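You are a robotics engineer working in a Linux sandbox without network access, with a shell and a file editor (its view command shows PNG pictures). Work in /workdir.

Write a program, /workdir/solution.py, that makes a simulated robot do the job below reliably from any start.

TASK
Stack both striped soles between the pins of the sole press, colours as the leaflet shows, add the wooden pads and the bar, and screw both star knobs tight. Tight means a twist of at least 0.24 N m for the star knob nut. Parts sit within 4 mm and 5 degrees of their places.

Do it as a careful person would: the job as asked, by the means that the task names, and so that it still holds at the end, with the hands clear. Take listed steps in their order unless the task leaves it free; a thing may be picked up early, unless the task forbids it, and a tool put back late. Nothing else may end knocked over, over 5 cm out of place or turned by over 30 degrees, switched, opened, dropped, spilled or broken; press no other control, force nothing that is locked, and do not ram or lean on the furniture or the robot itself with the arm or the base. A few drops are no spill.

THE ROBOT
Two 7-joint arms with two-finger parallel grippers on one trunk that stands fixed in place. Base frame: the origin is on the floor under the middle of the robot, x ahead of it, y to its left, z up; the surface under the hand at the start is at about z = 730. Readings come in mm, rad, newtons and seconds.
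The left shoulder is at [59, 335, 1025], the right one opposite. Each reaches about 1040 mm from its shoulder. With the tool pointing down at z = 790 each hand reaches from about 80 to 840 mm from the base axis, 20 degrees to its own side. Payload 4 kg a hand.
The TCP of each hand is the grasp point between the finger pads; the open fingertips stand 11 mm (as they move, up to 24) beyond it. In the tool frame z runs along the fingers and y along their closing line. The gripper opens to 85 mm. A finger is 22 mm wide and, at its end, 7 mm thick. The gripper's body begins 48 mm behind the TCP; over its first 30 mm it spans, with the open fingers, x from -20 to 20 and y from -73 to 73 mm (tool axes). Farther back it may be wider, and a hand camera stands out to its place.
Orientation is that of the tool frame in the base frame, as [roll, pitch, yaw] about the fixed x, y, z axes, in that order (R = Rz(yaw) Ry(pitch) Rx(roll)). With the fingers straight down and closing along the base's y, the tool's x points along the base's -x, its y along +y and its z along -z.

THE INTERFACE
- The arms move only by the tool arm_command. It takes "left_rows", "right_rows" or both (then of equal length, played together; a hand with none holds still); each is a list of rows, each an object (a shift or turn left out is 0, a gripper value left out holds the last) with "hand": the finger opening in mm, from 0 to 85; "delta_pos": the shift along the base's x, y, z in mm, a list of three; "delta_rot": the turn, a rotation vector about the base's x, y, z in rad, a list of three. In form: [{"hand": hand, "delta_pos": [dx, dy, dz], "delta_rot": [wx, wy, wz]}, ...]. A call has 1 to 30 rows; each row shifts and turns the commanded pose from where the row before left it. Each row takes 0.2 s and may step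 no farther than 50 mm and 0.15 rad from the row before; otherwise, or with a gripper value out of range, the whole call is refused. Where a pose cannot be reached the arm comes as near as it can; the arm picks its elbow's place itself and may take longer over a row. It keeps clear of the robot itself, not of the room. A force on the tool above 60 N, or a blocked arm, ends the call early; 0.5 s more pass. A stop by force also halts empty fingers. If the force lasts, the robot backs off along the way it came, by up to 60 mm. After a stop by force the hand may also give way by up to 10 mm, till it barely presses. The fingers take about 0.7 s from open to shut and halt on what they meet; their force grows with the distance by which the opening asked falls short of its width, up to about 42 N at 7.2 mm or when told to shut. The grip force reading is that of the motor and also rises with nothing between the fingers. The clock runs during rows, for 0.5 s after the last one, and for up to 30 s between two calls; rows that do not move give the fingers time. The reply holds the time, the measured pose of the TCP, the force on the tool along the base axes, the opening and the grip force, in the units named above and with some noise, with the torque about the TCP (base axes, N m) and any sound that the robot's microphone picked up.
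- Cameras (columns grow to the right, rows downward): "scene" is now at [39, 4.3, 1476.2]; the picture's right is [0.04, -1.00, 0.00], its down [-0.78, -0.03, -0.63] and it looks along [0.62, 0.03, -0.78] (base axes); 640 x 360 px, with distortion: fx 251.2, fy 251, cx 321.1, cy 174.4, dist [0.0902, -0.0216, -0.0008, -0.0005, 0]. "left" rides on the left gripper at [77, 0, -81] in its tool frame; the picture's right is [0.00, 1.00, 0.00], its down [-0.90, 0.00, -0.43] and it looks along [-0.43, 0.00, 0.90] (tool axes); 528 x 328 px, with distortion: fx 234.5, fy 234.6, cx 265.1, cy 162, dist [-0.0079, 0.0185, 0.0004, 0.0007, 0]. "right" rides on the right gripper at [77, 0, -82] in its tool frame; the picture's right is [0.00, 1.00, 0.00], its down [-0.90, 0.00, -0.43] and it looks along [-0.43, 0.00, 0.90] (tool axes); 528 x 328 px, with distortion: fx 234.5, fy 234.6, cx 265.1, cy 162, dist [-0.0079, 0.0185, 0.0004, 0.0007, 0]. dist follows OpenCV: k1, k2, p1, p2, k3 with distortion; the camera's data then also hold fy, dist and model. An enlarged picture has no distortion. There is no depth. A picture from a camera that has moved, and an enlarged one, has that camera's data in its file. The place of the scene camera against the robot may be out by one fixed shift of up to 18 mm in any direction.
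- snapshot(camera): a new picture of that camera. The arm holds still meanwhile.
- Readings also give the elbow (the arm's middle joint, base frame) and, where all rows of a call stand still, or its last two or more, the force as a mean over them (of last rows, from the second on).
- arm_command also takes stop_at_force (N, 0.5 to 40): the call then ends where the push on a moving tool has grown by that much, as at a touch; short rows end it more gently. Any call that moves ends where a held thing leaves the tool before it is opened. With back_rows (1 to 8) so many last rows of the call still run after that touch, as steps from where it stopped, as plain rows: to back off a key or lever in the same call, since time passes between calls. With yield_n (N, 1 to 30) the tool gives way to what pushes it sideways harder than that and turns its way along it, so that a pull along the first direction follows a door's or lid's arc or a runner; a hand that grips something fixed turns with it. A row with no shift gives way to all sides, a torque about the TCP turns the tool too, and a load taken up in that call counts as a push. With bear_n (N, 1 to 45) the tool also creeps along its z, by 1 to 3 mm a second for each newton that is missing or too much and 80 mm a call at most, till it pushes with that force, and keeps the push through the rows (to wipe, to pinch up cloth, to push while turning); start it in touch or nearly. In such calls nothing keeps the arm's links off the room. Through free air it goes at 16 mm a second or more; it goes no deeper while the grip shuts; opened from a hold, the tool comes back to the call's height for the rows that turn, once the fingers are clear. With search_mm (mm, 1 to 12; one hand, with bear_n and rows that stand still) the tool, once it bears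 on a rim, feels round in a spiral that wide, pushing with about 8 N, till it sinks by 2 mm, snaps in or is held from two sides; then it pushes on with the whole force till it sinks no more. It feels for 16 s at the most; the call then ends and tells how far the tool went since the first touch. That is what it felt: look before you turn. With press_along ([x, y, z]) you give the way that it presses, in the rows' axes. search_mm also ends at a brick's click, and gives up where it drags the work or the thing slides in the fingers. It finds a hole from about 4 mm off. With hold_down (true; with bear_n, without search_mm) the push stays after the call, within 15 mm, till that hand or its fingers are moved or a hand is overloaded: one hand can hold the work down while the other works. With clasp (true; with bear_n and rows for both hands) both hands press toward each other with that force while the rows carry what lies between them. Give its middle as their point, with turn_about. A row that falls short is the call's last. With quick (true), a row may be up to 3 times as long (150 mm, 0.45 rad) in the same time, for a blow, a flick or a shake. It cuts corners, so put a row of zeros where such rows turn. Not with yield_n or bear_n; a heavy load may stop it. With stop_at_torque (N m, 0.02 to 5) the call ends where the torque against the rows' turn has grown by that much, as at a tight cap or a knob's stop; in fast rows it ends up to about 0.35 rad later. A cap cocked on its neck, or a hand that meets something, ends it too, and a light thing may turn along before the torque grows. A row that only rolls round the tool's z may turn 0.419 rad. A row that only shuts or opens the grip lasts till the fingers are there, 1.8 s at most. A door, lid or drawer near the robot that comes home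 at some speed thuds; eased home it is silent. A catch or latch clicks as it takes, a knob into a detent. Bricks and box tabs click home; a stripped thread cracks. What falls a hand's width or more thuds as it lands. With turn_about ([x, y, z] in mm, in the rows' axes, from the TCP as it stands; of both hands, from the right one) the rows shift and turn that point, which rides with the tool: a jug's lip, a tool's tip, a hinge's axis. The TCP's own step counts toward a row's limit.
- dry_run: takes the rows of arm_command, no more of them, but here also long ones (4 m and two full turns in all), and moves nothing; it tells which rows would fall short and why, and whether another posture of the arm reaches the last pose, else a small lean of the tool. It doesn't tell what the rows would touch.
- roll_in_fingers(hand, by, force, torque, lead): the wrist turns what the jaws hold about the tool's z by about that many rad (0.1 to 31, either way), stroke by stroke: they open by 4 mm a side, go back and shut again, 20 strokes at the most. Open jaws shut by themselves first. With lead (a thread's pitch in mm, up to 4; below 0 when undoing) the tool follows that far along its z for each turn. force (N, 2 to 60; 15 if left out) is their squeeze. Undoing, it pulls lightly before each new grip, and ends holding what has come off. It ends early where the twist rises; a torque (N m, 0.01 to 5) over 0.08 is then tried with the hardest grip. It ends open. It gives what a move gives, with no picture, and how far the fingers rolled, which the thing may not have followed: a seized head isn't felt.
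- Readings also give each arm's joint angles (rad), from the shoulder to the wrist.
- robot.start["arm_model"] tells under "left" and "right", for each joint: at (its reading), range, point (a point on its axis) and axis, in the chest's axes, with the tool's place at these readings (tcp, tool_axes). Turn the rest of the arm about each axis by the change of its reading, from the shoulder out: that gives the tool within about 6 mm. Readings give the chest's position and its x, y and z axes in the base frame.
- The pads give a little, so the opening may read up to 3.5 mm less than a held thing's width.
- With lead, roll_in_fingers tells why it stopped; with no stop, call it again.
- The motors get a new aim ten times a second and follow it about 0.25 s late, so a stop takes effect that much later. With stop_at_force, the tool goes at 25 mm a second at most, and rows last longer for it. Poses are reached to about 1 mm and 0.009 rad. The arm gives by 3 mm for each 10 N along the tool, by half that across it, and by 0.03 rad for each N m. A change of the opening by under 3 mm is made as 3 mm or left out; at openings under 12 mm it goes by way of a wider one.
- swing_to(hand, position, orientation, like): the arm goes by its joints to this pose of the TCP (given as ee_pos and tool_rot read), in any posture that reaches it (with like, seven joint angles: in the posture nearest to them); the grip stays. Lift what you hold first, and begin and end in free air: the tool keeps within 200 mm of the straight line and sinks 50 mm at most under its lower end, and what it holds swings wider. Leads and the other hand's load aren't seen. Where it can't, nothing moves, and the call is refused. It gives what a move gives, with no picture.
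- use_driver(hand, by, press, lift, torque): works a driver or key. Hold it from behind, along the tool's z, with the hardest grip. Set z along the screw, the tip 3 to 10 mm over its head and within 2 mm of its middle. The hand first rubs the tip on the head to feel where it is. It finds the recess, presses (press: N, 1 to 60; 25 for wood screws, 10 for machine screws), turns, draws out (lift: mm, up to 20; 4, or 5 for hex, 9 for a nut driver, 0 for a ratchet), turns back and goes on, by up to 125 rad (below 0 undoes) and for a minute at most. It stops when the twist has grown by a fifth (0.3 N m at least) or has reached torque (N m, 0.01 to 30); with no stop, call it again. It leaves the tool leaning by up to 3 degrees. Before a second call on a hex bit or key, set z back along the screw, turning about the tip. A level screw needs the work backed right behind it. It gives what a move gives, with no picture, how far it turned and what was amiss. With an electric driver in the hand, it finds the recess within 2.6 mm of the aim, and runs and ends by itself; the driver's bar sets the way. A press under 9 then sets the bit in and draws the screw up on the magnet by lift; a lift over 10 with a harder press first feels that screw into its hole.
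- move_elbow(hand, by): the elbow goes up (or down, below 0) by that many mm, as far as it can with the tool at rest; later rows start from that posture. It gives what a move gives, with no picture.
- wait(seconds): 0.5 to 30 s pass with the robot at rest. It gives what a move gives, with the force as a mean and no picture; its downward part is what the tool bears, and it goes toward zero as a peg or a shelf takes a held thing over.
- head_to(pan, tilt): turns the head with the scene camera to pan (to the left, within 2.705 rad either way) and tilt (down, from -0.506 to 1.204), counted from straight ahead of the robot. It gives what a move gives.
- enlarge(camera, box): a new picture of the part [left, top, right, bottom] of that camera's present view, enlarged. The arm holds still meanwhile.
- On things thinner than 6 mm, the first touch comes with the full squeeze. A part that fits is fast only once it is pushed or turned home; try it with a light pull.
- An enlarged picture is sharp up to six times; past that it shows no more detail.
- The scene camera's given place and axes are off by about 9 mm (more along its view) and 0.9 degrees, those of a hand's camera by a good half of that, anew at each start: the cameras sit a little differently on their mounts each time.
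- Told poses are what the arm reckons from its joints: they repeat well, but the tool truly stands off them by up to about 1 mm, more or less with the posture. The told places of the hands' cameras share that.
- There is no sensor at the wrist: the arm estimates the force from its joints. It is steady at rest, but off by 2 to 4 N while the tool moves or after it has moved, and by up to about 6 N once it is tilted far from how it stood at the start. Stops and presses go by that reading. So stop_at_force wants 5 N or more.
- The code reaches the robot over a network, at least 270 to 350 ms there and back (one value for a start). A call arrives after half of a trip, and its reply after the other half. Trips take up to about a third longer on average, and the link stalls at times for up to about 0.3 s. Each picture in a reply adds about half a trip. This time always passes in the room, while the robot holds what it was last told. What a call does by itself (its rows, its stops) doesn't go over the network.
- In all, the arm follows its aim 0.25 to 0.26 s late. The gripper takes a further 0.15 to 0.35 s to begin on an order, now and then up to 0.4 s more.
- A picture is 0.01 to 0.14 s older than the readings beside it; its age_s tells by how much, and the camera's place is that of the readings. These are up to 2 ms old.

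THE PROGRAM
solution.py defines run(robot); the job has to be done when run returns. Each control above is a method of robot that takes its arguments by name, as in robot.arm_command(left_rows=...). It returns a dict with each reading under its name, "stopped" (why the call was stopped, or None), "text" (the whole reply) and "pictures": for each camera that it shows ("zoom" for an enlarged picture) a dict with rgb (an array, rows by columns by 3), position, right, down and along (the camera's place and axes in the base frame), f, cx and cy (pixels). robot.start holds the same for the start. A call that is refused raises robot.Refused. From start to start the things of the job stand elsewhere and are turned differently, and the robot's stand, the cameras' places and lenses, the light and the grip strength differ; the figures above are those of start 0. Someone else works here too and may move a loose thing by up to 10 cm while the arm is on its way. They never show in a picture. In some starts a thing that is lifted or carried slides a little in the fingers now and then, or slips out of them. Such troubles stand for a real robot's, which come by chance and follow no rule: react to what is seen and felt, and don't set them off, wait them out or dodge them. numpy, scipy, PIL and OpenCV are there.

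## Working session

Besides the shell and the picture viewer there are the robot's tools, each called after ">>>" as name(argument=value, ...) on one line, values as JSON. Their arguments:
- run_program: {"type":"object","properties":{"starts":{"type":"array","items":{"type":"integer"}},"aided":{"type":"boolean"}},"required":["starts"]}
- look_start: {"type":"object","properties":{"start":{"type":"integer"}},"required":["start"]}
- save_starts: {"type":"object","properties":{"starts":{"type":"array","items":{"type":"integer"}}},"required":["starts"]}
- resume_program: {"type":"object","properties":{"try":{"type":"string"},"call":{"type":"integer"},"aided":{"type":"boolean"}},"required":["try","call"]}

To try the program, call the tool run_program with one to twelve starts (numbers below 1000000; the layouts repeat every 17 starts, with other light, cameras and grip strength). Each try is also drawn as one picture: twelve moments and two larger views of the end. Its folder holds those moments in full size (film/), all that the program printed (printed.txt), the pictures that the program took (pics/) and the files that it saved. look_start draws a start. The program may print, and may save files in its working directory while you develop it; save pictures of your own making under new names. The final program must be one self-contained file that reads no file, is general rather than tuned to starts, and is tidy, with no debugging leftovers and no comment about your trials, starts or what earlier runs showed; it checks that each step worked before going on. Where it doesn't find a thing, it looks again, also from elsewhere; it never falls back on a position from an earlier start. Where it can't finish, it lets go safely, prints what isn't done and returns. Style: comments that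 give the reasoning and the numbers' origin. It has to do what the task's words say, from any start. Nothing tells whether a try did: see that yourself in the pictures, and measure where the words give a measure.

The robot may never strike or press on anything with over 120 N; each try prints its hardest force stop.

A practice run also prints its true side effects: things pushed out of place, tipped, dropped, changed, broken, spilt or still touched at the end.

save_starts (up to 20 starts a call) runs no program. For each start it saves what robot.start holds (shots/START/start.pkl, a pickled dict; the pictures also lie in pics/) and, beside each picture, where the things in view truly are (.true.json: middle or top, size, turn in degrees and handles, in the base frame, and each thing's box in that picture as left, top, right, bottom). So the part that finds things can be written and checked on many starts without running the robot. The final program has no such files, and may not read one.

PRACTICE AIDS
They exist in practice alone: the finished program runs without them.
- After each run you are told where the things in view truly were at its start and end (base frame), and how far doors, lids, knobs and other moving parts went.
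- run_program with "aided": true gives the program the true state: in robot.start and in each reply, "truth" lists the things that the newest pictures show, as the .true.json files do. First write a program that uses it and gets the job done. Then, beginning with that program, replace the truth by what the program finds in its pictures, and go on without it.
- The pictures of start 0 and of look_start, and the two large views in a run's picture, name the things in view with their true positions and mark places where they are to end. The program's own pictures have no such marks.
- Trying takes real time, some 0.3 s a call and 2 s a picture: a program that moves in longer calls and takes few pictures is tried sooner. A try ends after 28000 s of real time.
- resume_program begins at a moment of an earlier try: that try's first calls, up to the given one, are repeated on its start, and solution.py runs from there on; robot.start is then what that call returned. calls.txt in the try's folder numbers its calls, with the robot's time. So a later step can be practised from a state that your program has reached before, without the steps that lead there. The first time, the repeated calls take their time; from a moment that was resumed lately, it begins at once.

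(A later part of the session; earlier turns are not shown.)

```bash
cd /workdir; ls -d runs/01[2-9]* runs/02*; for d in runs/013_* runs/014_* runs/015_* runs/016_* runs/017_*; do echo "#### $d"; grep -E "== .*knob|ROLL|TWIST|^The |EXTRA|FINAL|knob" $d/printed.txt | cut -c1-260 | head -40; done
```

```text
runs/012_start0
runs/013_start0
runs/014_start0
runs/015_start1
runs/015_start12
runs/015_start14
runs/015_start5
runs/016_start1
runs/017_start1
runs/018_start12
runs/018_start14
runs/018_start5
runs/019_start12
runs/020_start12
runs/021_start12
runs/022_start12
runs/022_start16
runs/022_start4
runs/022_start9
runs/023_start4
runs/024_start0
runs/024_start16
runs/024_start4
runs/024_start9
#### runs/013_start0
== knob at call 355 t 0
GRIP knob left hold [ 0.5  1.4 11.5] [-0.0, 0.0, -18.0] roll [0. 0. 0.] cpu 0.0 [0.162, 0.019, 0.609, 2.073, -0.009, 1.052, 0.054]
knob: the right arm did not arrive (out of reach)
GRIP knob left hold [ 0.5  1.4 11.5] [-0.0, 0.0, -18.0] roll [0. 0. 0.] cpu 0.0 [0.162, 0.019, 0.609, 2.073, -0.009, 1.052, 0.054]
  [359 t685] look knob sup 1.00 n3 [492.4 -22.  751.4] [-0.0, -0.0, -14.84] err [0.4 0.  0.9] true yaw 129.0 tilt 0  | seat [-157.4 -168.4  -69.9]
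  [361 t688] look knob sup 0.95 n3 [492.2 -22.3 751.4] [-0.0, -0.0, -14.85] err [ 0.2 -0.3  0.9] true yaw 129.0 tilt 0  | seat [-157.6 -168.7  -69.9]
  [367 t702] hand knob sup 1.00 n2 [650.7 148.3 857.3] [-0.37, -0.67, 1.15] err [0.9 0.2 1.8] true yaw 145.0 tilt 0 | hold [-0.   0.3 10.8] [0.26, 0.68, -19.33] gap 34.3 | seat [ 0.9  1.9 36. ]
  [369 t704] hand knob sup 1.00 n2 [649.5 146.2 845.4] [-0.11, -0.31, -0.13] err [1.5 0.2 0.9] true yaw 144.0 tilt 0 | hold [ 0.   0.4 10.8] [-0.02, 0.7, -19.04] gap 34.3 | seat [-0.4 -0.2 24.1]
   hover knob bottom over plate 82.0 [649.3, 146.0, 856.2] [-0.9, 0.0, -1.1] [-0.05, 0.05, -0.19] 34.3 0.113
   touch knob bottom over plate 76.9 [649.2, 146.1, 851.1] [0.1, -0.4, 0.5] [-0.25, 0.08, -0.25] 34.3 0.113
  [371 t707] hand knob sup 1.00 n2 [649.6 146.3 840.5] [0.05, -0.09, -0.13] err [ 1.6 -0.7  1. ] true yaw 144.0 tilt 0 | hold [-0.   0.4 10.8] [-0.13, 0.52, -19.06] gap 34.3 | seat [-0.3 -0.1 19.2]
   bear knob bottom over plate 67.8 [650.1, 145.5, 842.0] [1.7, 0.0, -1.0] [-0.1, -0.16, -0.09] 34.3 0.11
  [373 t709] hand knob sup 0.97 n2 [650.1 145.4 831.1] [0.21, -1.92, -0.59] err [ 0.5 -0.6  1.7] true yaw 144.0 tilt 2 | hold [ 0.4  0.4 10.8] [-0.22, 2.53, -18.6] gap 34.3 | seat [ 0.2 -1.   9.9]
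   ROLL {'hand': 'left', 'by': 6.3, 'lead': 1.25, 'torque': 0.35} t: 733.0
   rolled knob bottom over plate 67.8 [649.9, 145.5, 842.0] [-0.1, 0.2, 1.1] [-0.08, 0.05, -0.17] 51.1 2.848
[{'name': 'star knob nut', 'centre': [532.0, 108.0, 740.0], 'size': [35.0, 35.0, 21.0], 'yaw': 135.0, 'tilt': 0, 'foot_top_z': [730.0, 751.0]}, {'name': 'star knob nut', 'centre': [650.0, 146.0, 817.0], 'size': [35.0, 35.0, 21.0], 'yaw': 145.0, 'tilt': 0, 'foo
   ROLL {'hand': 'left', 'by': 12.6, 'lead': 1.25, 'torque': 0.35} t: 795.1
   rolled knob bottom over plate 67.1 [650.5, 145.6, 841.3] [-0.6, 0.0, -0.2] [-0.02, 0.14, -0.07] 51.1 2.826
[{'name': 'star knob nut', 'centre': [532.0, 108.0, 740.0], 'size': [35.0, 35.0, 21.0], 'yaw': 135.0, 'tilt': 0, 'foot_top_z': [730.0, 751.0]}, {'name': 'star knob nut', 'centre': [650.0, 146.0, 815.0], 'size': [35.0, 35.0, 21.0], 'yaw': 145.0, 'tilt': 0, 'foo
   ROLL {'hand': 'left', 'by': 31, 'lead': 1.25, 'torque': 0.35} t: 857.6
   rolled knob bottom over plate 66.3 [650.6, 145.6, 840.5] [-0.5, 0.7, 0.6] [-0.12, 0.12, -0.3] 51.1 2.822
[{'name': 'star knob nut', 'centre': [532.0, 108.0, 740.0], 'size': [35.0, 35.0, 21.0], 'yaw': 135.0, 'tilt': 0, 'foot_top_z': [730.0, 751.0]}, {'name': 'star knob nut', 'centre': [650.0, 146.0, 812.0], 'size': [35.0, 35.0, 21.0], 'yaw': 145.0, 'tilt': 0, 'foo
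   ROLL {'hand': 'left', 'by': 31, 'lead': 1.25, 'torque': 0.35} t: 923.5
   rolled knob bottom over plate 64.6 [650.0, 146.1, 838.8] [0.0, 0.9, 0.3] [-0.22, 0.11, -0.27] 51.1 0.106
[{'name': 'star knob nut', 'centre': [532.0, 108.0, 740.0], 'size': [35.0, 35.0, 21.0], 'yaw': 135.0, 'tilt': 0, 'foot_top_z': [730.0, 751.0]}, {'name': 'star knob nut', 'centre': [650.0, 146.0, 811.0], 'size': [35.0, 35.0, 21.0], 'yaw': -36.0, 'tilt': 0, 'foo
   ROLL {'hand': 'left', 'by': 31, 'lead': 1.25, 'torque': 0.35} t: 936.5
   rolled knob bottom over plate 64.8 [650.0, 146.1, 839.0] [-0.7, -0.1, 0.6] [-0.15, 0.05, -0.21] 51.1 0.103
[{'name': 'star knob nut', 'centre': [532.0, 108.0, 740.0], 'size': [35.0, 35.0, 21.0], 'yaw': 135.0, 'tilt': 0, 'foot_top_z': [730.0, 751.0]}, {'name': 'star knob nut', 'centre': [650.0, 146.0, 811.0], 'size': [35.0, 35.0, 21.0], 'yaw': -36.0, 'tilt': 0, 'foo
   ROLL {'hand': 'left', 'by': 31, 'lead': 1.25, 'torque': 0.35} t: 950.1
   rolled knob bottom over plate 64.9 [650.0, 146.1, 839.1] [-0.6, 0.8, 0.2] [-0.08, -0.02, -0.16] 51.1 0.099
[{'name': 'star knob nut', 'centre': [532.0, 108.0, 740.0], 'size': [35.0, 35.0, 21.0], 'yaw': 135.0, 'tilt': 0, 'foot_top_z': [730.0, 751.0]}, {'name': 'star knob nut', 'centre': [650.0, 146.0, 811.0], 'size': [35.0, 35.0, 21.0], 'yaw': -36.0, 'tilt': 0, 'foo
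#### runs/014_start0
== knob at call 35 t 0
GRIP knob left hold [ 0.   0.  11.4] [-0.0, 0.0, -36.0] roll [0. 0. 0.] cpu 0.0 [-0.559, 0.038, -0.126, 2.053, 0.003, 1.054, 0.035]
  [37 t102] look knob sup 0.98 n3 [492.7 -22.3 751.4] [0.0, -0.0, -15.14] err [ 0.7 -0.3  0.9] true yaw 129.0 tilt 0  | seat [-157.1 -168.8  -69.9]
  [39 t104] look knob sup 0.98 n3 [492.2 -22.2 751.4] [-0.0, -0.0, -15.0] err [ 0.2 -0.2  0.9] true yaw 129.0 tilt 0  | seat [-157.6 -168.7  -69.9]
  [45 t118] hand knob sup 0.96 n2 [651.5 146.2 858.2] [0.66, -0.61, 7.84] err [ 0.6 -0.7  1.7] true yaw 152.0 tilt 1 | hold [-0.5  0.9 10. ] [-0.27, 0.19, -44.14] gap 34.7 | seat [ 1.6 -0.2 36.9]
  [48 t122] hand knob sup 0.96 n2 [649.6 146.5 844.8] [-0.5, -0.95, 0.02] err [ 0.8 -0.6  1.3] true yaw 144.0 tilt 1 | hold [-0.3  1.   9.8] [-0.39, 1.22, -44.07] gap 34.7 | seat [-0.3  0.1 23.5]
   EXTRA call 49 {'the left tool went since the first touch': [-0.2, 0.1, -0.8]}
   search knob bottom over plate 65.9 [649.8, 146.4, 839.1] [2.7, 5.4, 8.3] [0.0, 0.07, -0.07] 34.3 0.246
  [50 t141] hand knob sup 0.97 n2 [650.6 145.4 829.9] [0.0, -1.46, 3.04] err [ 0.9 -0.6  1.4] true yaw 147.0 tilt 0 | hold [-0.6  1.5  9. ] [-0.79, 1.2, -49.38] gap 34.3 | seat [ 0.7 -1.   8.6]
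   ROLL {'hand': 'left', 'lead': 1.25, 'by': 31, 'torque': 0.3} {'stopped': None, 't': 207.2, 'fingers rolled': 15.359, 'strokes': 6} [650.1, 145.5, 837.0] 2.929
   ROLL {'hand': 'left', 'lead': 1.25, 'by': 31, 'torque': 0.3} {'stopped': None, 't': 269.6, 'fingers rolled': 12.392, 'strokes': 5} [649.5, 146.0, 835.3] 2.77
   ROLL {'hand': 'left', 'lead': 1.25, 'by': 31, 'torque': 0.3} {'stopped': 'the twist at the wrist rose to the torque asked for', 't': 335.7, 'fingers rolled': 9.652, 'strokes': 6} [649.8, 145.6, 834.4] 0.426
   gripped knob bottom over plate 58.4 [649.0, 147.1, 830.8] [0.3, -0.3, 0.0] [-0.21, 0.15, -0.25] 34.3 0.49
   turn knob bottom over plate 58.4 [649.0, 147.1, 830.8] [0.5, -0.1, -0.2] [-0.09, 0.12, 0.09] 34.3 0.503
   turn knob bottom over plate 58.4 [649.0, 147.1, 830.8] [0.0, 0.2, -0.7] [-0.05, 0.2, 0.09] 34.3 0.525
   turn knob bottom over plate 58.4 [649.0, 147.1, 830.8] [0.0, 0.1, -0.6] [-0.22, 0.03, 0.56] 34.3 0.539
   turn knob bottom over plate 58.4 [649.0, 147.2, 830.8] [-1.2, 0.1, -0.2] [-0.11, -0.18, 0.73] 34.3 0.557
   turn knob bottom over plate 58.4 [649.1, 147.2, 830.8] [-1.7, 0.2, -0.6] [-0.2, -0.02, 0.5] 34.7 0.585
   turn knob bottom over plate 58.4 [649.1, 147.2, 830.8] [-1.2, 0.2, -0.3] [-0.01, 0.02, 0.7] 34.7 0.604
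   turn knob bottom over plate 58.4 [649.1, 147.2, 830.8] [-1.0, 0.1, 0.0] [-0.16, 0.07, 0.58] 34.7 0.625
   turn knob bottom over plate 58.3 [649.1, 147.2, 830.7] [-0.6, 0.9, -0.3] [-0.35, 0.22, 0.44] 35.1 0.649
   turn knob bottom over plate 58.3 [649.1, 147.3, 830.7] [-0.8, 1.3, 0.2] [-0.27, 0.0, 0.46] 35.1 0.668
   turn knob bottom over plate 58.3 [649.2, 147.3, 830.7] [-0.5, 0.4, 0.1] [-0.24, 0.09, 0.43] 35.1 0.695
   turn knob bottom over plate 58.3 [649.2, 147.4, 830.7] [-0.4, -0.9, 0.6] [0.09, 0.17, 0.29] 35.1 0.717
   turn knob bottom over plate 58.3 [649.2, 147.4, 830.7] [-0.1, -1.3, 0.7] [0.2, 0.11, 0.24] 35.1 0.737
   turn knob bottom over plate 58.3 [649.3, 147.4, 830.7] [0.3, 0.2, -0.2] [-0.12, 0.14, 0.31] 35.1 0.761
   turn knob bottom over plate 58.3 [649.4, 147.4, 830.7] [0.0, -0.1, 0.3] [-0.16, 0.13, 0.25] 35.1 0.787
   open knob bottom over plate 58.4 [649.4, 147.4, 830.8] [0.5, 0.1, 0.1] [-0.16, 0.33, -0.15] 49.9 0.794
== knob at call 89 t 370
GRIP knob right hold [ 0.   0.  11.4] [-0.0, 0.0, 0.0] roll [0. 0. 0.] cpu 0.0 [-1.3, 0.086, -0.911, 2.037, 0.075, 1.054, -0.049]
  [92 t378] look knob sup 0.99 n3 [532.6 107.9 752.1] [0.0, -0.0, -9.48] err [ 0.6 -0.1  1.6] true yaw 135.0 tilt 0  | seat [-117.8  193.   -70.2]
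  [94 t380] look knob sup 0.98 n3 [532.4 107.5 752.1] [-0.0, -0.0, -9.55] err [ 0.4 -0.5  1.6] true yaw 135.0 tilt 0  | seat [-118.   192.6  -70.1]
  [100 t394] hand knob sup 0.98 n2 [647.5 -85.4 857.9] [0.1, 0.0, -0.73] err [ 0.5 -0.4  2.4] true yaw 144.0 tilt 1 | hold [-0.3  0.1 10.4] [0.27, 0.16, 0.1] gap 35.1 | seat [-1.5  0.6 35.9]
  [102 t396] hand knob sup 0.99 n2 [649.3 -86.4 845.7] [0.08, 0.01, -0.19] err [ 0.3 -0.4  2.2] true yaw 144.0 tilt 1 | hold [-0.3  0.1 10.5] [0.29, 0.14, 0.05] gap 35.1 | seat [ 0.3 -0.3 23.7]
   EXTRA call 104 {'the right tool went since the first touch': [-1.1, -2.3, -11.1]}
   search knob bottom over plate 65.8 [650.6, -86.5, 840.4] [-0.5, 1.2, 1.3] [-0.07, -0.14, 0.31] 34.7 -0.728
  [105 t403] hand knob sup 0.98 n2 [650.5 -86.8 829.9] [-0.25, -0.63, -1.36] err [ 0.6 -0.9  2.4] true yaw 143.0 tilt 0 | hold [-0.5 -0.  10.5] [0.6, 0.36, 1.09] gap 34.7 | seat [ 1.5 -0.8  7.9]
   ROLL {'hand': 'right', 'lead': 1.25, 'by': 31, 'torque': 0.3} {'stopped': None, 't': 468.1, 'fingers rolled': 15.184, 'strokes': 6} [650.4, -85.7, 838.5] -2.8
   ROLL {'hand': 'right', 'lead': 1.25, 'by': 31, 'torque': 0.3} {'stopped': None, 't': 530.1, 'fingers rolled': 12.566, 'strokes': 5} [650.7, -86.3, 837.1] -2.773
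   ROLL {'hand': 'right', 'lead': 1.25, 'by': 31, 'torque': 0.3} {'stopped': 'the twist at the wrist rose to the torque asked for', 't': 596.0, 'fingers rolled': 9.652, 'strokes': 6} [651.0, -86.4, 836.8] -0.232
#### runs/015_start1
   EXTRA call 4 {'taken': ''}
    knob [ 475.6 -177.5  750.4] [0.69, 0.53, 10.06] [0.98, 0.97, 0.97, 0.45, 0.44, 0.43]
    knob [539.2 -69.7 749.6] [0.54, 0.3, 27.95] [0.98, 0.97, 0.97, 0.45, 0.44, 0.43]
The right black layer: it does not go down.
The right black layer: it does not go down.
The right black layer: it does not go down.
== knob at call 364 t 767
GRIP knob left hold [ 0.   0.  11.4] [-0.0, 0.0, -36.0] roll [0. 0. 0.] cpu 0.0 [-0.03, 0.199, 0.567, 1.854, -0.129, 1.122, 0.246]
  [368 t778] look knob sup 0.97 n3 [ 475.1 -178.2  751.3] [-0.0, -0.0, 10.23] err [ 0.1 -0.2  0.8] true yaw 154.0 tilt 0  | seat [-174.3 -224.8  -69.9]
  [370 t780] look knob sup 0.96 n3 [ 474.9 -178.3  751.3] [0.0, -0.0, 10.18] err [-0.1 -0.3  0.8] true yaw 154.0 tilt 0  | seat [-174.5 -224.8  -69.9]
  [376 t795] hand knob sup 0.94 n2 [650.8  45.9 858.8] [-0.51, -1.18, -0.19] err [ 1.  -1.2  1.3] true yaw 144.0 tilt 1 | hold [ 0.   0.3 10.6] [0.08, 0.91, -35.9] gap 35.3 | seat [ 0.6 -0.  37.6]
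  [378 t798] hand knob sup 0.90 n2 [650.1  45.7 844. ] [0.18, 0.24, -0.41] err [ 1.1 -0.2  1.5] true yaw 144.0 tilt 1 | hold [-0.   0.3 10.6] [0.05, 0.62, -35.69] gap 35.3 | seat [-0.1 -0.2 22.8]
  [381 t802] hand knob sup 0.94 n2 [650.7  45.1 829.9] [0.15, -0.41, -0.55] err [ 0.7 -0.9  1.4] true yaw 144.0 tilt 0 | hold [ 0.   0.4 10.7] [-0.17, 1.05, -35.53] gap 35.3 | seat [ 0.4 -0.8  8.7]
   ROLL {'hand': 'left', 'by': 31, 'lead': 1.25, 'torque': 0.4} {'stopped': None, 't': 868.2, 'fingers rolled': 15.359, 'strokes': 6} [650.1, 45.5, 839.0] 2.73
   ROLL {'hand': 'left', 'by': 31, 'lead': 1.25, 'torque': 0.4} {'stopped': None, 't': 930.2, 'fingers rolled': 12.566, 'strokes': 5} [650.1, 45.8, 837.4] 2.735
   ROLL {'hand': 'left', 'by': 31, 'lead': 1.25, 'torque': 0.4} {'stopped': None, 't': 992.0, 'fingers rolled': 12.566, 'strokes': 5} [649.9, 46.0, 835.6] 2.735
   ROLL {'hand': 'left', 'by': 31, 'lead': 1.25, 'torque': 0.4} {'stopped': None, 't': 1055.4, 'fingers rolled': 12.566, 'strokes': 5} [649.3, 45.4, 833.9] 2.721
   ROLL {'hand': 'left', 'by': 31, 'lead': 1.25, 'torque': 0.4} {'stopped': 'the twist at the wrist rose to the torque asked for', 't': 1084.2, 'fingers rolled': 2.077, 'strokes': 3} [649.7, 45.0, 833.6] 1.021
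   TWIST 0.49 [-0.12, -0.13, 0.04, 0.09, 0.01, 0.05, 0.06, 0.1, 0.1, 0.08, 0.09, 0.31, 0.43, 0.55]
A knob is tight, at about 0.49 N m.
== knob at call 406 t 1114
GRIP knob right hold [-0.   0.  11.4] [-0.0, -0.0, 72.0] roll [0. 0. 0.] cpu 0.2 [-1.009, 0.25, -0.634, 1.822, 0.161, 1.119, -0.084]
  [409 t1123] look knob FAILED sup 0.51 n13 [593.5 -87.  741.1] [6.66, 1.74, 11.62] err [ 56.1 -15.8  -9.3] true yaw 99.0 tilt 0  | seat [-57.6 100.1 -80.9]
The knob: it is not where it was.
OVERLOOK [411] knob [539.2 -69.7 749.6] sup 1.00 n4 [538.1 -71.2 749. ] [1.66, -1.6, 26.89] err [ 1.3 -0.8 -1.5] true yaw 99.0 tilt 0 cpu 0.1
GRIP knob right hold [ 0.   0.  11.4] [-0.0, 0.0, -36.0] roll [0. 0. 0.] cpu 0.3 [0.164, 0.792, -0.679, 1.253, 0.49, 1.257, -0.337]
  [413 t1130] look knob sup 1.00 n3 [539.1 -70.5 752.2] [-0.0, -0.0, 27.94] err [ 2.1 -0.5  1.7] true yaw 99.0 tilt 0  | seat [-112.   116.6  -69.7]
  [415 t1133] look knob sup 0.92 n3 [538.5 -70.8 752.2] [0.0, 0.0, 27.76] err [ 1.5 -0.8  1.7] true yaw 99.0 tilt 0  | seat [-112.6  116.4  -69.7]
  [421 t1147] hand knob sup 0.96 n2 [ 651.6 -186.7  858.9] [-0.67, -0.73, 71.3] err [ 1.8 -0.7  2.4] true yaw 143.0 tilt 0 | hold [0.3 0.3 9.5] [0.36, 0.75, -35.1] gap 34.6 | seat [ 0.4  0.2 36.6]
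  [423 t1149] hand knob sup 0.94 n2 [ 651.4 -186.7  845.7] [0.16, -0.31, 72.24] err [ 2.4 -0.6  3.2] true yaw 144.0 tilt 1 | hold [0.2 0.2 9.5] [0.59, 0.73, -35.09] gap 34.6 | seat [ 0.2  0.1 23.5]
   EXTRA call 425 {'the right tool went since the first touch': [0.3, 1.3, 0.2]}
  [427 t1171] hand knob sup 0.95 n2 [ 652.4 -185.   843.2] [-0.05, -0.2, 71.79] err [ 2.4 -0.   2.7] true yaw 144.0 tilt 1 | hold [0.2 0.2 9.5] [0.51, 0.6, -34.9] gap 34.6 | seat [ 1.2  1.8 21. ]
The knob: it does not go onto the stud.
GRIP knob right hold [-0.   0.  11.4] [-0.0, -0.0, 72.0] roll [0. 0. 0.] cpu 0.1 [0.253, 0.775, -0.433, 1.398, 0.346, 1.042, -0.892]
  [435 t1193] look knob sup 0.97 n2 [538.8 -71.1 751.6] [-2.57, -9.21, 25.22] err [ 1.5 -1.2 -1.7] true yaw 97.0 tilt 11  | seat [-112.3  116.1  -70.2]
  [437 t1196] look knob sup 0.95 n2 [538.  -68.8 755.6] [-1.81, -10.63, 25.43] err [1.  1.3 2.3] true yaw 97.0 tilt 11  | seat [-113.1  118.3  -66.3]
  [443 t1210] hand knob sup 1.00 n2 [ 652.2 -186.8  856.2] [-0.45, -2.08, -71.41] err [ 1.5 -1.   2.7] true yaw 0.0 tilt 1 | hold [-0.4 -1.2 12.4] [0.55, 1.62, 71.57] gap 35.3 | seat [ 1.  0. 34.]
  [445 t1212] hand knob sup 0.98 n2 [ 651.7 -186.2  845.7] [0.18, -0.34, -71.81] err [ 1.7 -1.2  2.2] true yaw 0.0 tilt 1 | hold [-0.4 -1.2 12.4] [0.52, 1.63, 71.54] gap 35.3 | seat [ 0.5  0.6 23.4]
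   EXTRA call 447 {'the right tool went since the first touch': [-0.4, 3.7, -1.9]}
  [449 t1234] hand knob sup 1.00 n2 [ 651.5 -182.6  842. ] [1.08, -1.4, -72.33] err [ 1.8 -1.6  2.6] true yaw -1.0 tilt 0 | hold [-0.3 -0.8 12.2] [-0.62, 2.93, 71.53] gap 35.3 | seat [ 0.3  4.2 19.8]
#### runs/015_start12
   EXTRA call 4 {'taken': ''}
    knob [419.9 -82.9 749.1] [-0.18, 1.46, -39.55] [0.97, 0.86, 0.86, 0.59, 0.52, 0.52]
    knob [483.9 -66.7 751. ] [0.33, 0.31, 28.08] [0.97, 0.86, 0.86, 0.59, 0.52, 0.52]
The right black layer: it does not come along.
The right black layer: it does not go down.
The right black layer: the fingers do not hold it.
The right black layer: it cannot be made out in the fingers.
The right black layer: it does not come along.
The right black layer: it cannot be made out in the fingers.
The right black layer: the fingers do not hold it.
The right black layer: it does not come along.
Not done: right black layer, left orange layer, right orange layer, left white layer, right white layer, left blue layer, right blue layer, left yellow layer, right yellow layer, left pad, right pad, bar, knob, knob
#### runs/015_start14
   EXTRA call 4 {'taken': ''}
    knob [390.1  63.3 748.7] [-0.3, -0.74, -19.67] [1.0, 0.94, 0.94, 0.48, 0.43, 0.43]
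    knob [ 423.7 -112.7  748.5] [0.93, -0.06, -10.14] [1.0, 0.94, 0.94, 0.48, 0.43, 0.43]
The right black layer: the fingers do not hold it.
The right black layer: it cannot be made out in the fingers.
The right black layer: the fingers do not hold it.
The right black layer: the fingers do not hold it.
The right black layer: the fingers do not hold it.
The right black layer: the fingers do not hold it.
The right black layer: the fingers do not hold it.
The right black layer: the fingers do not hold it.
Not done: right black layer, left orange layer, right orange layer, left white layer, right white layer, left blue layer, right blue layer, left yellow layer, right yellow layer, left pad, right pad, bar, knob, knob
#### runs/015_start5
   EXTRA call 4 {'taken': ''}
    knob [488.6  97.9 749.4] [-0.99, 1.27, -29.35] [1.0, 0.69, 0.6, 0.6, 0.53, 0.46]
    knob [533.2 -59.3 749.2] [1.53, 0.65, 0.01] [1.0, 0.69, 0.6, 0.6, 0.53, 0.46]
The right black layer: it does not go down.
The right orange layer: the fingers do not hold it.
The right white layer: the fingers do not hold it.
The right white layer: the fingers do not hold it.
The right white layer: the fingers do not hold it.
The right white layer: the fingers do not hold it.
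The right white layer: the fingers do not hold it.
The right white layer: the fingers do not hold it.
The right white layer: the fingers do not hold it.
The right white layer: the fingers do not hold it.
Not done: right white layer, left blue layer, right blue layer, left yellow layer, right yellow layer, left pad, right pad, bar, knob, knob
#### runs/016_start1
GRIP knob left hold [ 0.   0.  11.4] [-0.0, 0.0, -36.0] roll [0. 0. 0.] cpu 0.0 [-0.435, 0.187, 0.072, 1.841, -0.019, 1.108, 0.112]
  [37 t106] look knob sup 1.00 n3 [ 474.9 -177.9  751.3] [-0.0, -0.0, 10.12] err [-0.1  0.1  0.8] true yaw 154.0 tilt 0  | seat [-174.4 -224.4  -69.9]
  [39 t109] look knob sup 0.98 n3 [ 474.9 -178.3  751.3] [0.0, -0.0, 9.97] err [-0.1 -0.3  0.8] true yaw 154.0 tilt 0  | seat [-174.5 -224.8  -69.9]
  [45 t123] hand knob sup 0.92 n2 [651.3  44.6 858.4] [-0.19, -0.06, -0.38] err [ 0.3 -0.4  0.9] true yaw 144.0 tilt 0 | hold [-0.7  0.7 10.7] [0.11, 0.12, -35.83] gap 35.3 | seat [ 1.1 -1.3 37.2]
  [47 t126] hand knob sup 0.93 n2 [650.4  46.4 844. ] [-0.25, 0.22, -0.36] err [ 0.4 -0.6  1.5] true yaw 144.0 tilt 0 | hold [-0.8  0.6 10.8] [0.24, -0.13, -35.86] gap 35.3 | seat [ 0.2  0.5 22.8]
  [50 t131] hand knob sup 0.94 n2 [650.5  44.9 830.2] [0.12, -0.37, -0.05] err [ 0.6 -1.1  1.7] true yaw 144.0 tilt 0 | hold [-0.7  0.7 10.8] [0.14, 0.16, -35.84] gap 35.3 | seat [ 0.3 -1.   9. ]
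   EXTRA call 51 {'taken': ''}
   TRUTH set [('press bar', [781.0, -55.0, 737.0], -98.0, 0), ('star knob', [537.0, -70.0, 740.0], 99.0, 0), ('star knob', [650.0, 46.0, 818.0], 144.0, 0)]
   ROLL {'hand': 'left', 'by': 9.4, 'lead': 1.25, 'torque': 0.4} {'stopped': None, 't': 179.8, 'fingers rolled': 9.407, 'strokes': 5} [649.7, 45.7, 839.7] 0.089
   EXTRA call 53 {'taken': ''}
   TRUTH 0 [('press bar', [781.0, -55.0, 737.0], -98.0, 0), ('star knob', [537.0, -70.0, 740.0], 99.0, 0), ('star knob', [650.0, 46.0, 816.0], -34.0, 0)]
   ROLL {'hand': 'left', 'by': 9.4, 'lead': 1.25, 'torque': 0.4} {'stopped': None, 't': 229.6, 'fingers rolled': 9.407, 'strokes': 5} [649.2, 46.1, 838.6] 0.091
   EXTRA call 55 {'taken': ''}
   TRUTH 1 [('press bar', [781.0, -55.0, 737.0], -98.0, 0), ('star knob', [537.0, -70.0, 740.0], 99.0, 0), ('star knob', [650.0, 46.0, 814.0], 148.0, 0)]
   ROLL {'hand': 'left', 'by': 9.4, 'lead': 1.25, 'torque': 0.4} {'stopped': None, 't': 278.9, 'fingers rolled': 9.407, 'strokes': 5} [649.3, 45.5, 837.0] 0.077
   EXTRA call 57 {'taken': ''}
   TRUTH 2 [('press bar', [781.0, -55.0, 737.0], -98.0, 0), ('star knob', [537.0, -70.0, 740.0], 99.0, 0), ('star knob', [650.0, 46.0, 812.0], -31.0, 0)]
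   ROLL {'hand': 'left', 'by': 9.4, 'lead': 1.25, 'torque': 0.4} {'stopped': None, 't': 328.4, 'fingers rolled': 9.407, 'strokes': 5} [650.4, 45.0, 836.4] 0.052
   EXTRA call 59 {'taken': ''}
   TRUTH 3 [('press bar', [781.0, -55.0, 737.0], -98.0, 0), ('star knob', [537.0, -70.0, 740.0], 99.0, 0), ('star knob', [650.0, 46.0, 811.0], 152.0, 0)]
   ROLL {'hand': 'left', 'by': 9.4, 'lead': 1.25, 'torque': 0.4} {'stopped': 'the twist at the wrist rose to the torque asked for', 't': 341.8, 'fingers rolled': 0.035, 'strokes': 2} [650.3, 44.4, 836.6] 0.241
   EXTRA call 61 {'taken': ''}
   TRUTH 4 [('press bar', [781.0, -55.0, 737.0], -98.0, 0), ('star knob', [537.0, -70.0, 740.0], 99.0, 0), ('star knob', [650.0, 46.0, 811.0], 147.0, 0)]
Not done: left black layer, right black layer, left orange layer, right orange layer, left white layer, right white layer, left blue layer, right blue layer, left yellow layer, right yellow layer, left pad, right pad, bar, knob, knob
#### runs/017_start1
   EXTRA call 365 {'taken': ''}
   TRUTH begin [('press bar', [650.0, -70.0, 792.0], -90.0, 0), ('star knob', [537.0, -70.0, 740.0], 99.0, 0), ('star knob', [475.0, -178.0, 740.0], 154.0, 0)]
GRIP knob left hold [ 0.   0.  11.4] [-0.0, 0.0, -36.0] roll [0. 0. 0.] cpu 0.0 [-0.03, 0.199, 0.567, 1.854, -0.127, 1.122, 0.246]
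  [369 t778] look knob sup 0.98 n3 [ 475.3 -178.2  751.3] [-0.0, -0.0, 10.48] err [ 0.3 -0.2  0.8] true yaw 154.0 tilt 0  | seat [-174.1 -224.7  -69.9]
  [371 t781] look knob sup 0.98 n3 [ 474.8 -178.2  751.3] [0.0, -0.0, 9.97] err [-0.2 -0.2  0.8] true yaw 154.0 tilt 0  | seat [-174.6 -224.8  -69.9]
  [377 t795] hand knob sup 0.90 n2 [651.3  44.3 859. ] [-0.09, -1.66, -0.76] err [ 0.6 -0.7  1.5] true yaw 143.0 tilt 1 | hold [-0.4  0.8  9.7] [-0.5, 1.4, -35.69] gap 35.3 | seat [ 1.1 -1.6 37.8]
  [379 t798] hand knob sup 0.91 n2 [649.3  45.7 844.5] [0.27, 0.47, -0.43] err [ 0.2 -1.3  1. ] true yaw 144.0 tilt 1 | hold [-0.6  0.9  9.8] [-0.56, 0.63, -35.52] gap 35.3 | seat [-0.9 -0.2 23.3]
  [381 t800] hand knob sup 0.94 n2 [650.8  46.3 844.2] [0.19, 0.04, 0.15] err [ 0.8 -0.7  1.7] true yaw 144.0 tilt 0 | hold [-0.6  0.9  9.8] [-0.45, 0.57, -35.62] gap 35.3 | seat [ 0.6  0.4 23. ]
  [384 t805] hand knob sup 0.95 n2 [650.8  45.3 829.9] [0.12, -0.31, -0.44] err [ 0.8 -0.7  1.4] true yaw 144.0 tilt 0 | hold [-0.8  1.1  9.9] [-0.72, 0.56, -35.6] gap 35.3 | seat [ 0.5 -0.6  8.7]
   EXTRA call 385 {'taken': ''}
   TRUTH set [('press bar', [650.0, -70.0, 792.0], -90.0, 0), ('star knob', [537.0, -70.0, 740.0], 99.0, 0), ('star knob', [650.0, 46.0, 818.0], 144.0, 0)]
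   ROLL {'hand': 'left', 'by': 31, 'lead': 1.25, 'torque': 0.4} {'stopped': None, 't': 871.6, 'fingers rolled': 15.359, 'strokes': 6} [649.6, 45.9, 837.3] 2.74
   EXTRA call 387 {'taken': ''}
   TRUTH 0 [('press bar', [650.0, -70.0, 792.0], -90.0, 0), ('star knob', [537.0, -70.0, 740.0], 99.0, 0), ('star knob', [650.0, 46.0, 815.0], -16.0, 0)]
   ROLL {'hand': 'left', 'by': 31, 'lead': 1.25, 'torque': 0.4} {'stopped': None, 't': 935.2, 'fingers rolled': 12.566, 'strokes': 5} [649.6, 45.9, 835.6] 2.735
   EXTRA call 389 {'taken': ''}
   TRUTH 1 [('press bar', [650.0, -70.0, 792.0], -90.0, 0), ('star knob', [537.0, -70.0, 740.0], 99.0, 0), ('star knob', [650.0, 46.0, 813.0], -17.0, 0)]
   ROLL {'hand': 'left', 'by': 6.3, 'lead': 1.25, 'torque': 0.4} {'stopped': None, 't': 969.7, 'fingers rolled': 6.283, 'strokes': 3} [650.0, 45.9, 834.6] 2.723
   EXTRA call 391 {'taken': ''}
   TRUTH 2 [('press bar', [650.0, -70.0, 792.0], -90.0, 0), ('star knob', [537.0, -70.0, 740.0], 99.0, 0), ('star knob', [650.0, 46.0, 811.0], -16.0, 0)]
   ROLL {'hand': 'left', 'by': 6.3, 'lead': 1.25, 'torque': 0.4} {'stopped': None, 't': 1003.5, 'fingers rolled': 6.283, 'strokes': 3} [650.2, 45.5, 834.0] 2.721
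   EXTRA call 393 {'taken': ''}
   TRUTH 3 [('press bar', [650.0, -70.0, 792.0], -90.0, 0), ('star knob', [537.0, -70.0, 740.0], 99.0, 0), ('star knob', [650.0, 46.0, 810.0], -16.0, 0)]
   ROLL {'hand': 'left', 'by': 6.3, 'lead': 1.25, 'torque': 0.4} {'stopped': None, 't': 1038.4, 'fingers rolled': 6.283, 'strokes': 3} [650.2, 46.7, 833.5] 2.723
   EXTRA call 395 {'taken': ''}
   TRUTH 4 [('press bar', [650.0, -70.0, 796.0], -90.0, 3), ('star knob', [537.0, -70.0, 740.0], 99.0, 0), ('star knob', [650.0, 46.0, 809.0], -16.0, 0)]
   ROLL {'hand': 'left', 'by': 6.3, 'lead': 1.25, 'torque': 0.4} {'stopped': None, 't': 1093.7, 'fingers rolled': 6.301, 'strokes': 6} [649.4, 45.8, 832.3] 2.274
   EXTRA call 397 {'taken': ''}
   TRUTH 5 [('press bar', [649.0, -70.0, 800.0], -90.0, 6), ('star knob', [537.0, -70.0, 740.0], 99.0, 0), ('star knob', [650.0, 46.0, 807.0], -67.0, 0)]
   ROLL {'hand': 'left', 'by': 6.3, 'lead': 1.25, 'torque': 0.4} {'stopped': 'the twist at the wrist rose to the torque asked for', 't': 1117.8, 'fingers rolled': 0.192, 'strokes': 2} [649.7, 45.9, 832.8] -0.298
   EXTRA call 399 {'taken': ''}
   TRUTH 6 [('press bar', [649.0, -70.0, 800.0], -90.0, 6), ('star knob', [537.0, -70.0, 740.0], 99.0, 0), ('star knob', [650.0, 46.0, 807.0], -73.0, 0)]
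Not done: knob, knob
```

```bash
cd /workdir; cat tmp/kz.py; for d in runs/018_* runs/02[0-3]_* runs/024_start0 runs/024_start9; do echo "#### $d"; grep -E "ROLL|TWIST|^The .*knob" $d/printed.txt | sed -e "s/'the twist at the wrist rose to the torque asked for'/ROSE/; s/'hand': //; s/'lead': 1.25, //; s/np.float64//; s/'stopped': //" | cut -c1-270 | head -16; done
```

```text
import re,sys,glob
for r in sys.argv[1:]:
    print('##',r); n=0
    for l in open('runs/'+r+'/printed.txt'):
        m=re.match(r'\s+\[(\d+) t\d+\] (hand|knob) knob.*?sup ([\d.]+) n\d+ \[(.*?)\].*?err \[(.*?)\] true yaw (\S+) tilt (\S+)',l)
        if l.startswith('==') and 'knob' in l: print(l.strip())
        if m:
            z=float(m[4].split()[2]); e=float(m[5].split()[2]); tz=z-10.5-e
            if tz<825: print('   ',m[1],m[2],'sup',m[3],'true mid z %.0f'%tz,'err',m[5],'yaw',m[6],'tilt',m[7]); n+=1
        if n>7: break
#### runs/018_start12
#### runs/018_start14
   ROLL {'left', 'by': 31, 'torque': 0.4} {None, 't': 757.9, 'fingers rolled': 15.708, 'strokes': 6} [550.7, 95.7, 838.4] 2.827
   ROLL {'left', 'by': (19.85482883863669), 'torque': 0.4} {None, 't': 819.9, 'fingers rolled': 12.566, 'strokes': 5} [550.5, 95.5, 837.9] 2.81
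   ROLL {'left', 'by': (7.288828838636685), 'torque': 0.4} {None, 't': 866.2, 'fingers rolled': 7.295, 'strokes': 4} [550.7, 95.8, 838.4] 0.976
   ROLL {'right', 'by': 31, 'torque': 0.4} {None, 't': 972.5, 'fingers rolled': 16.057, 'strokes': 6} [550.0, -135.8, 838.2] -2.957
   ROLL {'right', 'by': (19.50582883863669), 'torque': 0.4} {None, 't': 1034.9, 'fingers rolled': 12.566, 'strokes': 5} [549.9, -136.0, 835.6] -2.934
   ROLL {'right', 'by': (6.939828838636688), 'torque': 0.4} {None, 't': 1080.5, 'fingers rolled': 6.946, 'strokes': 4} [550.3, -136.0, 835.1] -0.852
   ROLL {'right', 'by': 20.106192982974676, 'torque': 0.4} {ROSE, 't': 1110.5, 'fingers rolled': 1.641, 'strokes': 3} [549.8, -136.1, 834.2] -0.77
   TWIST 0.49 [-0.03, -0.14, 0.03, 0.04, -0.06, -0.35, 0.15, 0.15, 0.59, 0.32]
The right knob is tight, at about 0.49 N m.
   ROLL {'left', 'by': 20.106192982974676, 'torque': 0.4} {ROSE, 't': 1163.2, 'fingers rolled': 0.628, 'strokes': 2} [549.7, 96.0, 830.7] -0.344
   TWIST 0.34 [-0.07, -0.03, -0.07, -0.03, -0.02, -0.17, 0.23, 0.2, -0.17, -0.15, 0.17, -0.05, 0.36, 0.08, 0.25, 0.01, 0.32, 0.02, -0.01, -0.11, 0.38, 0.23, 0.35, -0.12, -0.02, 0.1, -0.12, -0.08, 0.36, 0.07]
The left knob is tight, at about 0.34 N m.
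   ROLL {'right', 'by': 20.106192982974676, 'torque': 0.4} {ROSE, 't': 1237.4, 'fingers rolled': 0.017, 'strokes': 2} [549.3, -136.3, 834.3] -0.258
   TWIST 0.51 [0.08, 0.03, 0.1, 0.08, 0.08, 0.36, 0.08, 0.64, 0.45, 0.39, 0.58, 0.52, 0.64]
The right knob is tight, at about 0.51 N m.
#### runs/018_start5
   ROLL {'left', 'by': 31, 'torque': 0.4} {None, 't': 923.1, 'fingers rolled': 16.057, 'strokes': 6} [650.2, 145.6, 839.5] 2.84
   ROLL {'left', 'by': (19.50582883863669), 'torque': 0.4} {None, 't': 985.5, 'fingers rolled': 12.566, 'strokes': 5} [650.2, 145.7, 838.1] 2.85
   ROLL {'left', 'by': (6.939828838636688), 'torque': 0.4} {None, 't': 1029.8, 'fingers rolled': 6.946, 'strokes': 4} [650.6, 145.8, 837.3] 0.641
   ROLL {'right', 'by': 31, 'torque': 0.4} {None, 't': 1132.0, 'fingers rolled': 15.184, 'strokes': 6} [650.3, -85.6, 838.9] -2.782
   ROLL {'right', 'by': (20.378828838636686), 'torque': 0.4} {None, 't': 1193.0, 'fingers rolled': 12.566, 'strokes': 5} [649.8, -86.2, 836.6] -2.765
   ROLL {'right', 'by': (7.812828838636686), 'torque': 0.4} {None, 't': 1238.6, 'fingers rolled': 7.819, 'strokes': 4} [649.7, -85.5, 835.6] -1.295
   ROLL {'right', 'by': 20.106192982974676, 'torque': 0.4} {ROSE, 't': 1268.9, 'fingers rolled': 1.658, 'strokes': 3} [650.0, -85.6, 833.6] -0.86
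   TWIST 0.48 [0.06, 0.1, 0.12, 0.02, -0.01, -0.19, 0.11, 0.39, 0.36, 0.5, 0.53, 0.55]
The right knob is tight, at about 0.48 N m.
   ROLL {'left', 'by': 20.106192982974676, 'torque': 0.4} {ROSE, 't': 1323.4, 'fingers rolled': 0.803, 'strokes': 2} [649.9, 145.5, 833.0] -0.03
   TWIST 0.30 [0.05, -0.02, 0.28, 0.28, 0.02, 0.14, 0.14, 0.18, 0.26, 0.19, 0.2, -0.02, 0.05, 0.1, 0.04, 0.13, 0.09, 0.2, 0.26, 0.17, 0.21, 0.42, 0.25, 0.21, 0.23, 0.2, 0.29, 0.52, 0.37, 0.46]
The left knob: its twist is only 0.30 N m.
   ROLL {'left', 'by': 20.106192982974676, 'torque': 0.4} {ROSE, 't': 1388.3, 'fingers rolled': 0.017, 'strokes': 2} [650.9, 145.0, 832.6] 0.129
   TWIST 0.20 [0.07, 0.08, 0.1, -0.02, 0.14, 0.03, 0.16, 0.29, 0.26, 0.28, 0.24, 0.12, -0.06, 0.27, 0.14, 0.21, 0.21, 0.23, 0.09, 0.22, 0.15, 0.18, 0.24, 0.06, -0.06, 0.14, 0.15, 0.09, 0.22, 0.03]
The left knob: its twist is only 0.20 N m.
   ROLL {'left', 'by': 20.106192982974676, 'torque': 0.4} {ROSE, 't': 1469.8, 'fingers rolled': 3.159, 'strokes': 4} [649.1, 145.9, 834.0] 0.03
#### runs/020_start12
#### runs/021_start12
#### runs/022_start12
   ROLL {'left', 'by': 31, 'torque': 0.4} {None, 't': 719.8, 'fingers rolled': 15.533, 'strokes': 6} [600.3, -4.5, 838.6] 2.731
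   ROLL {'left', 'by': (20.02982883863669), 'torque': 0.4} {None, 't': 780.5, 'fingers rolled': 12.566, 'strokes': 5} [600.1, -4.1, 836.0] 2.714
   ROLL {'left', 'by': (7.46382883863669), 'torque': 0.4} {None, 't': 825.0, 'fingers rolled': 7.47, 'strokes': 4} [600.1, -4.3, 835.6] 0.942
   ROLL {'right', 'by': 31, 'torque': 0.4} {None, 't': 930.5, 'fingers rolled': 16.406, 'strokes': 6} [600.9, -236.1, 836.8] -2.889
   ROLL {'right', 'by': (19.15682883863669), 'torque': 0.4} {None, 't': 992.3, 'fingers rolled': 12.566, 'strokes': 5} [599.8, -236.2, 835.7] -2.882
   ROLL {'right', 'by': (6.590828838636689), 'torque': 0.4} {None, 't': 1036.8, 'fingers rolled': 6.597, 'strokes': 4} [600.2, -235.9, 835.0] -0.485
   TWIST [383] right knob turned 0.272 twist -0.03 [0.0, 0.02, 0.05, 0.08, 0.12, 0.09, 0.07] [0.11, 0.12, 0.13, 0.12, 0.12, 0.14, 0.14, 0.16, 0.13, 0.14, 0.11, 0.13, 0.12, 0.1, 0.05, 0.05, 0.01, 0.05, 0.07, 0.04] ['0.83', '0.88'] err [-0.3 -0.4  1.6] true yaw 101.0 tilt
   ROLL {'right', 'by': 10.053096491487338, 'torque': 0.4} {ROSE, 't': 1106.1, 'fingers rolled': 1.274, 'strokes': 3} [600.1, -236.5, 833.1] -1.44
   TWIST [416] right knob turned -0.011 twist 0.14 [0.08, 0.04, 0.04, 0.05, 0.05, -0.01, -0.02] [0.47, 0.48, 0.42, 0.37, 0.04, 0.09, 0.28, 0.4, 0.38, 0.27, -0.04, 0.37, 0.38, 0.36, 0.23, 0.06, 0.24, 0.07, 0.06, 0.4] ['0.89', '0.85'] 
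   TWIST [448] right knob turned -0.011 twist 0.22 [0.06, 0.08, 0.13, 0.09, 0.09, 0.1, 0.04] [0.49, 0.54, 0.13, 0.14, 0.41, 0.31, 0.23, 0.22, 0.02, 0.08, 0.13, 0.42, 0.16, 0.3, -0.05, 0.12, 0.29, 0.28, 0.48, 0.36] ['0.87', '0.93'] 
   TWIST [480] right knob turned -0.010 twist 0.08 [0.05, 0.02, 0.05, 0.02, -0.01, 0.02, 0.06] [0.13, 0.56, 0.35, 0.59, 0.46, 0.31, 0.43, 0.54, 0.29, -0.2, 0.43, 0.07, 0.19, 0.1, -0.02, -0.12, 0.05, -0.08, 0.33, 0.33] ['0.87', '0.88'] 
   TWIST [512] right knob turned -0.011 twist 0.15 [0.14, 0.13, 0.09, 0.12, 0.09, 0.12, 0.11] [0.48, 0.15, 0.21, 0.62, 0.53, 0.06, 0.53, 0.48, -0.13, 0.1, 0.26, 0.41, 0.35, 0.15, -0.21, -0.08, 0.11, 0.4, 0.48, 0.39] ['0.93', '0.90'] 
   TWIST [544] right knob turned -0.007 twist 0.09 [0.17, 0.17, 0.12, 0.14, 0.15, 0.16, 0.15] [0.2, 0.5, 0.41, 0.66, 0.47, 0.16, 0.3, 0.55, 0.49, 0.57, 0.13, 0.31, 0.42, 0.2, 0.12, 0.26, 0.19, 0.2, 0.29, 0.27] ['0.87', '0.87'] 
   TWIST [576] right knob turned -0.009 twist 0.12 [0.02, 0.02, -0.02, -0.05, 0.02, 0.04, 0.09] [0.24, 0.42, 0.59, 0.04, 0.61, 0.32, 0.49, 0.52, 0.41, 0.09, 0.51, 0.28, 0.15, 0.33, 0.41, 0.36, -0.22, 0.22, 0.07, 0.24] ['0.86', '0.88'] 
   TWIST [608] right knob turned -0.011 twist 0.18 [0.09, 0.08, 0.11, 0.14, 0.15, 0.12, 0.11] [0.22, 0.67, 0.57, 0.35, 0.37, 0.46, 0.39, 0.53, 0.5, -0.09, 0.45, 0.45, 0.39, 0.15, 0.26, 0.29, 0.31, 0.14, 0.33, 0.43] ['0.92', '0.87'] 
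The right knob: it does not get tight; its twist is 0.18 N m.
#### runs/022_start16
#### runs/022_start4
#### runs/022_start9
#### runs/023_start4
#### runs/024_start0
   ROLL {'left', 'by': 31, 'torque': 0.4} {None, 't': 696.7, 'fingers rolled': 15.359, 'strokes': 6} [650.6, 145.7, 839.6] 2.786
   ROLL {'left', 'by': (20.20382883863669), 'torque': 0.4} {None, 't': 757.1, 'fingers rolled': 12.566, 'strokes': 5} [649.2, 146.5, 837.7] 2.775
   ROLL {'left', 'by': (7.637828838636686), 'torque': 0.4} {None, 't': 804.3, 'fingers rolled': 7.645, 'strokes': 4} [650.1, 145.3, 835.9] 1.182
   ROLL {'right', 'by': 31, 'torque': 0.4} {None, 't': 912.9, 'fingers rolled': 15.184, 'strokes': 6} [650.3, -85.9, 838.9] -2.766
   ROLL {'right', 'by': (20.378828838636686), 'torque': 0.4} {None, 't': 974.2, 'fingers rolled': 12.566, 'strokes': 5} [650.7, -85.7, 838.0] -2.745
   ROLL {'right', 'by': (7.812828838636686), 'torque': 0.4} {None, 't': 1019.0, 'fingers rolled': 7.819, 'strokes': 4} [650.7, -86.4, 837.2] -1.286
   TWIST [390] right knob turned 0.146 twist 0.08 [0.15, 0.12, 0.29, 0.48] [0.39, 0.38, 0.31, 0.32, 0.21, 0.21, 0.17, 0.13, 0.08, 0.02, 0.11, 0.08, 0.13, 0.09] ['0.88', '0.85'] err [-1.1  0.1  1.6] true yaw -110.0 tilt 0
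   ROLL {'right', 'by': 10.053096491487338, 'torque': 0.4} {ROSE, 't': 1075.7, 'fingers rolled': 1.239, 'strokes': 3} [650.8, -86.1, 834.3] -1.328
The right knob: it cannot be made out on its stud.
   TWIST [440] right knob turned 0.008 twist 0.48 [0.27, 0.14, 0.2, 0.23] [0.42, 0.39, 0.32, 0.31, 0.31, 0.36, 0.37, 0.31, 0.38, 0.44, 0.59, 0.61, 0.67, 0.73] ['0.89', '0.56', '0.87'] err [-1.1  0.1  1.6] true yaw 164.0 tilt 0
The right knob holds a twist of 0.48 N m.
   TWIST [470] left knob turned 0.168 twist 0.30 [-0.03, -0.11, -0.16, 0.0] [0.16, 0.16, 0.17, 0.21, 0.16, 0.09, 0.15, 0.21, 0.15, 0.06, 0.02, 0.04, 0.15, 0.18] ['0.95', '0.90'] err [ 0.   0.5 -0.2] true yaw -108.0 tilt 0
   ROLL {'left', 'by': 10.053096491487338, 'torque': 0.4} {ROSE, 't': 1198.5, 'fingers rolled': 0.017, 'strokes': 2} [649.2, 146.0, 831.9] 0.049
   TWIST [494] left knob turned 0.006 twist 0.22 [-0.02, -0.14, -0.05, -0.19] [-0.14, 0.09, 0.11, 0.07, 0.02, -0.18, -0.15, -0.26, -0.28, -0.24, -0.11, -0.12, -0.12, -0.17] ['0.89', '0.91'] err [ 0.   0.5 -0.2] true yaw -121.0 tilt 0
   TWIST [517] left knob turned 0.076 twist 0.30 [-0.28, -0.17, -0.14, -0.08] [-0.01, 0.09, 0.06, -0.06, 0.1, -0.01, 0.17, 0.21, 0.08, 0.01, -0.02, 0.03, 0.01, 0.01] ['0.92', '0.88'] err [ 0.   0.5 -0.2] true yaw -125.0 tilt 0
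   TWIST [540] left knob turned 0.139 twist 0.49 [-0.24, -0.19, -0.3, -0.3] [0.04, 0.13, 0.21, 0.26, 0.19, 0.04, 0.23, 0.13, 0.1, 0.09, 0.04, -0.02, 0.04, 0.13] ['0.91', '0.88'] err [ 0.   0.5 -0.2] true yaw -133.0 tilt 0
#### runs/024_start9
   ROLL {'left', 'by': 31, 'torque': 0.4} {None, 't': 694.4, 'fingers rolled': 16.232, 'strokes': 6} [600.2, -4.3, 839.1] 2.796
   ROLL {'left', 'by': (19.330828838636688), 'torque': 0.4} {None, 't': 755.2, 'fingers rolled': 12.566, 'strokes': 5} [600.3, -3.9, 837.7] 2.784
   ROLL {'left', 'by': (6.764828838636684), 'torque': 0.4} {None, 't': 798.9, 'fingers rolled': 6.772, 'strokes': 4} [600.1, -4.4, 836.8] 0.38
   ROLL {'right', 'by': 31, 'torque': 0.4} {None, 't': 903.3, 'fingers rolled': 15.708, 'strokes': 6} [600.8, -236.4, 838.4] -2.868
   ROLL {'right', 'by': (19.85482883863669), 'torque': 0.4} {None, 't': 965.0, 'fingers rolled': 12.566, 'strokes': 5} [601.0, -236.5, 836.3] -2.861
   ROLL {'right', 'by': (7.288828838636685), 'torque': 0.4} {None, 't': 1010.4, 'fingers rolled': 7.295, 'strokes': 4} [600.7, -236.5, 835.2] -1.028
   TWIST [383] right knob turned 0.161 twist 0.10 [0.12, 0.12, 0.13, 0.12] [0.14, 0.19, 0.15, 0.1, 0.15, 0.21, 0.22, 0.25, 0.2, 0.18, 0.22, 0.18, 0.17, 0.16] ['0.83', '0.89'] err [ 0.7 -0.   1.6] true yaw 111.0 tilt 0
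   ROLL {'right', 'by': 10.053096491487338, 'torque': 0.4} {ROSE, 't': 1068.8, 'fingers rolled': 1.641, 'strokes': 3} [600.2, -236.3, 832.7] -0.538
   TWIST [407] right knob turned -0.008 twist 0.40 [0.07, 0.12, 0.11, 0.12] [0.0, 0.54, 0.52, 0.5, 0.22, 0.36, 0.2, 0.32, 0.1, 0.14, 0.4, 0.39, 0.32, 0.35] ['0.88', '0.91'] err [ 0.7 -0.   1.6] true yaw 22.0 tilt 0
The right knob holds a twist of 0.40 N m.
The left knob: it cannot be made out on its stud.
The left knob: it cannot be made out on its stud.
The left knob: it cannot be made out on its stud.
The left knob: it cannot be made out on its stud.
The left knob: it cannot be made out on its stud.
The left knob: it cannot be made out on its stud.
```

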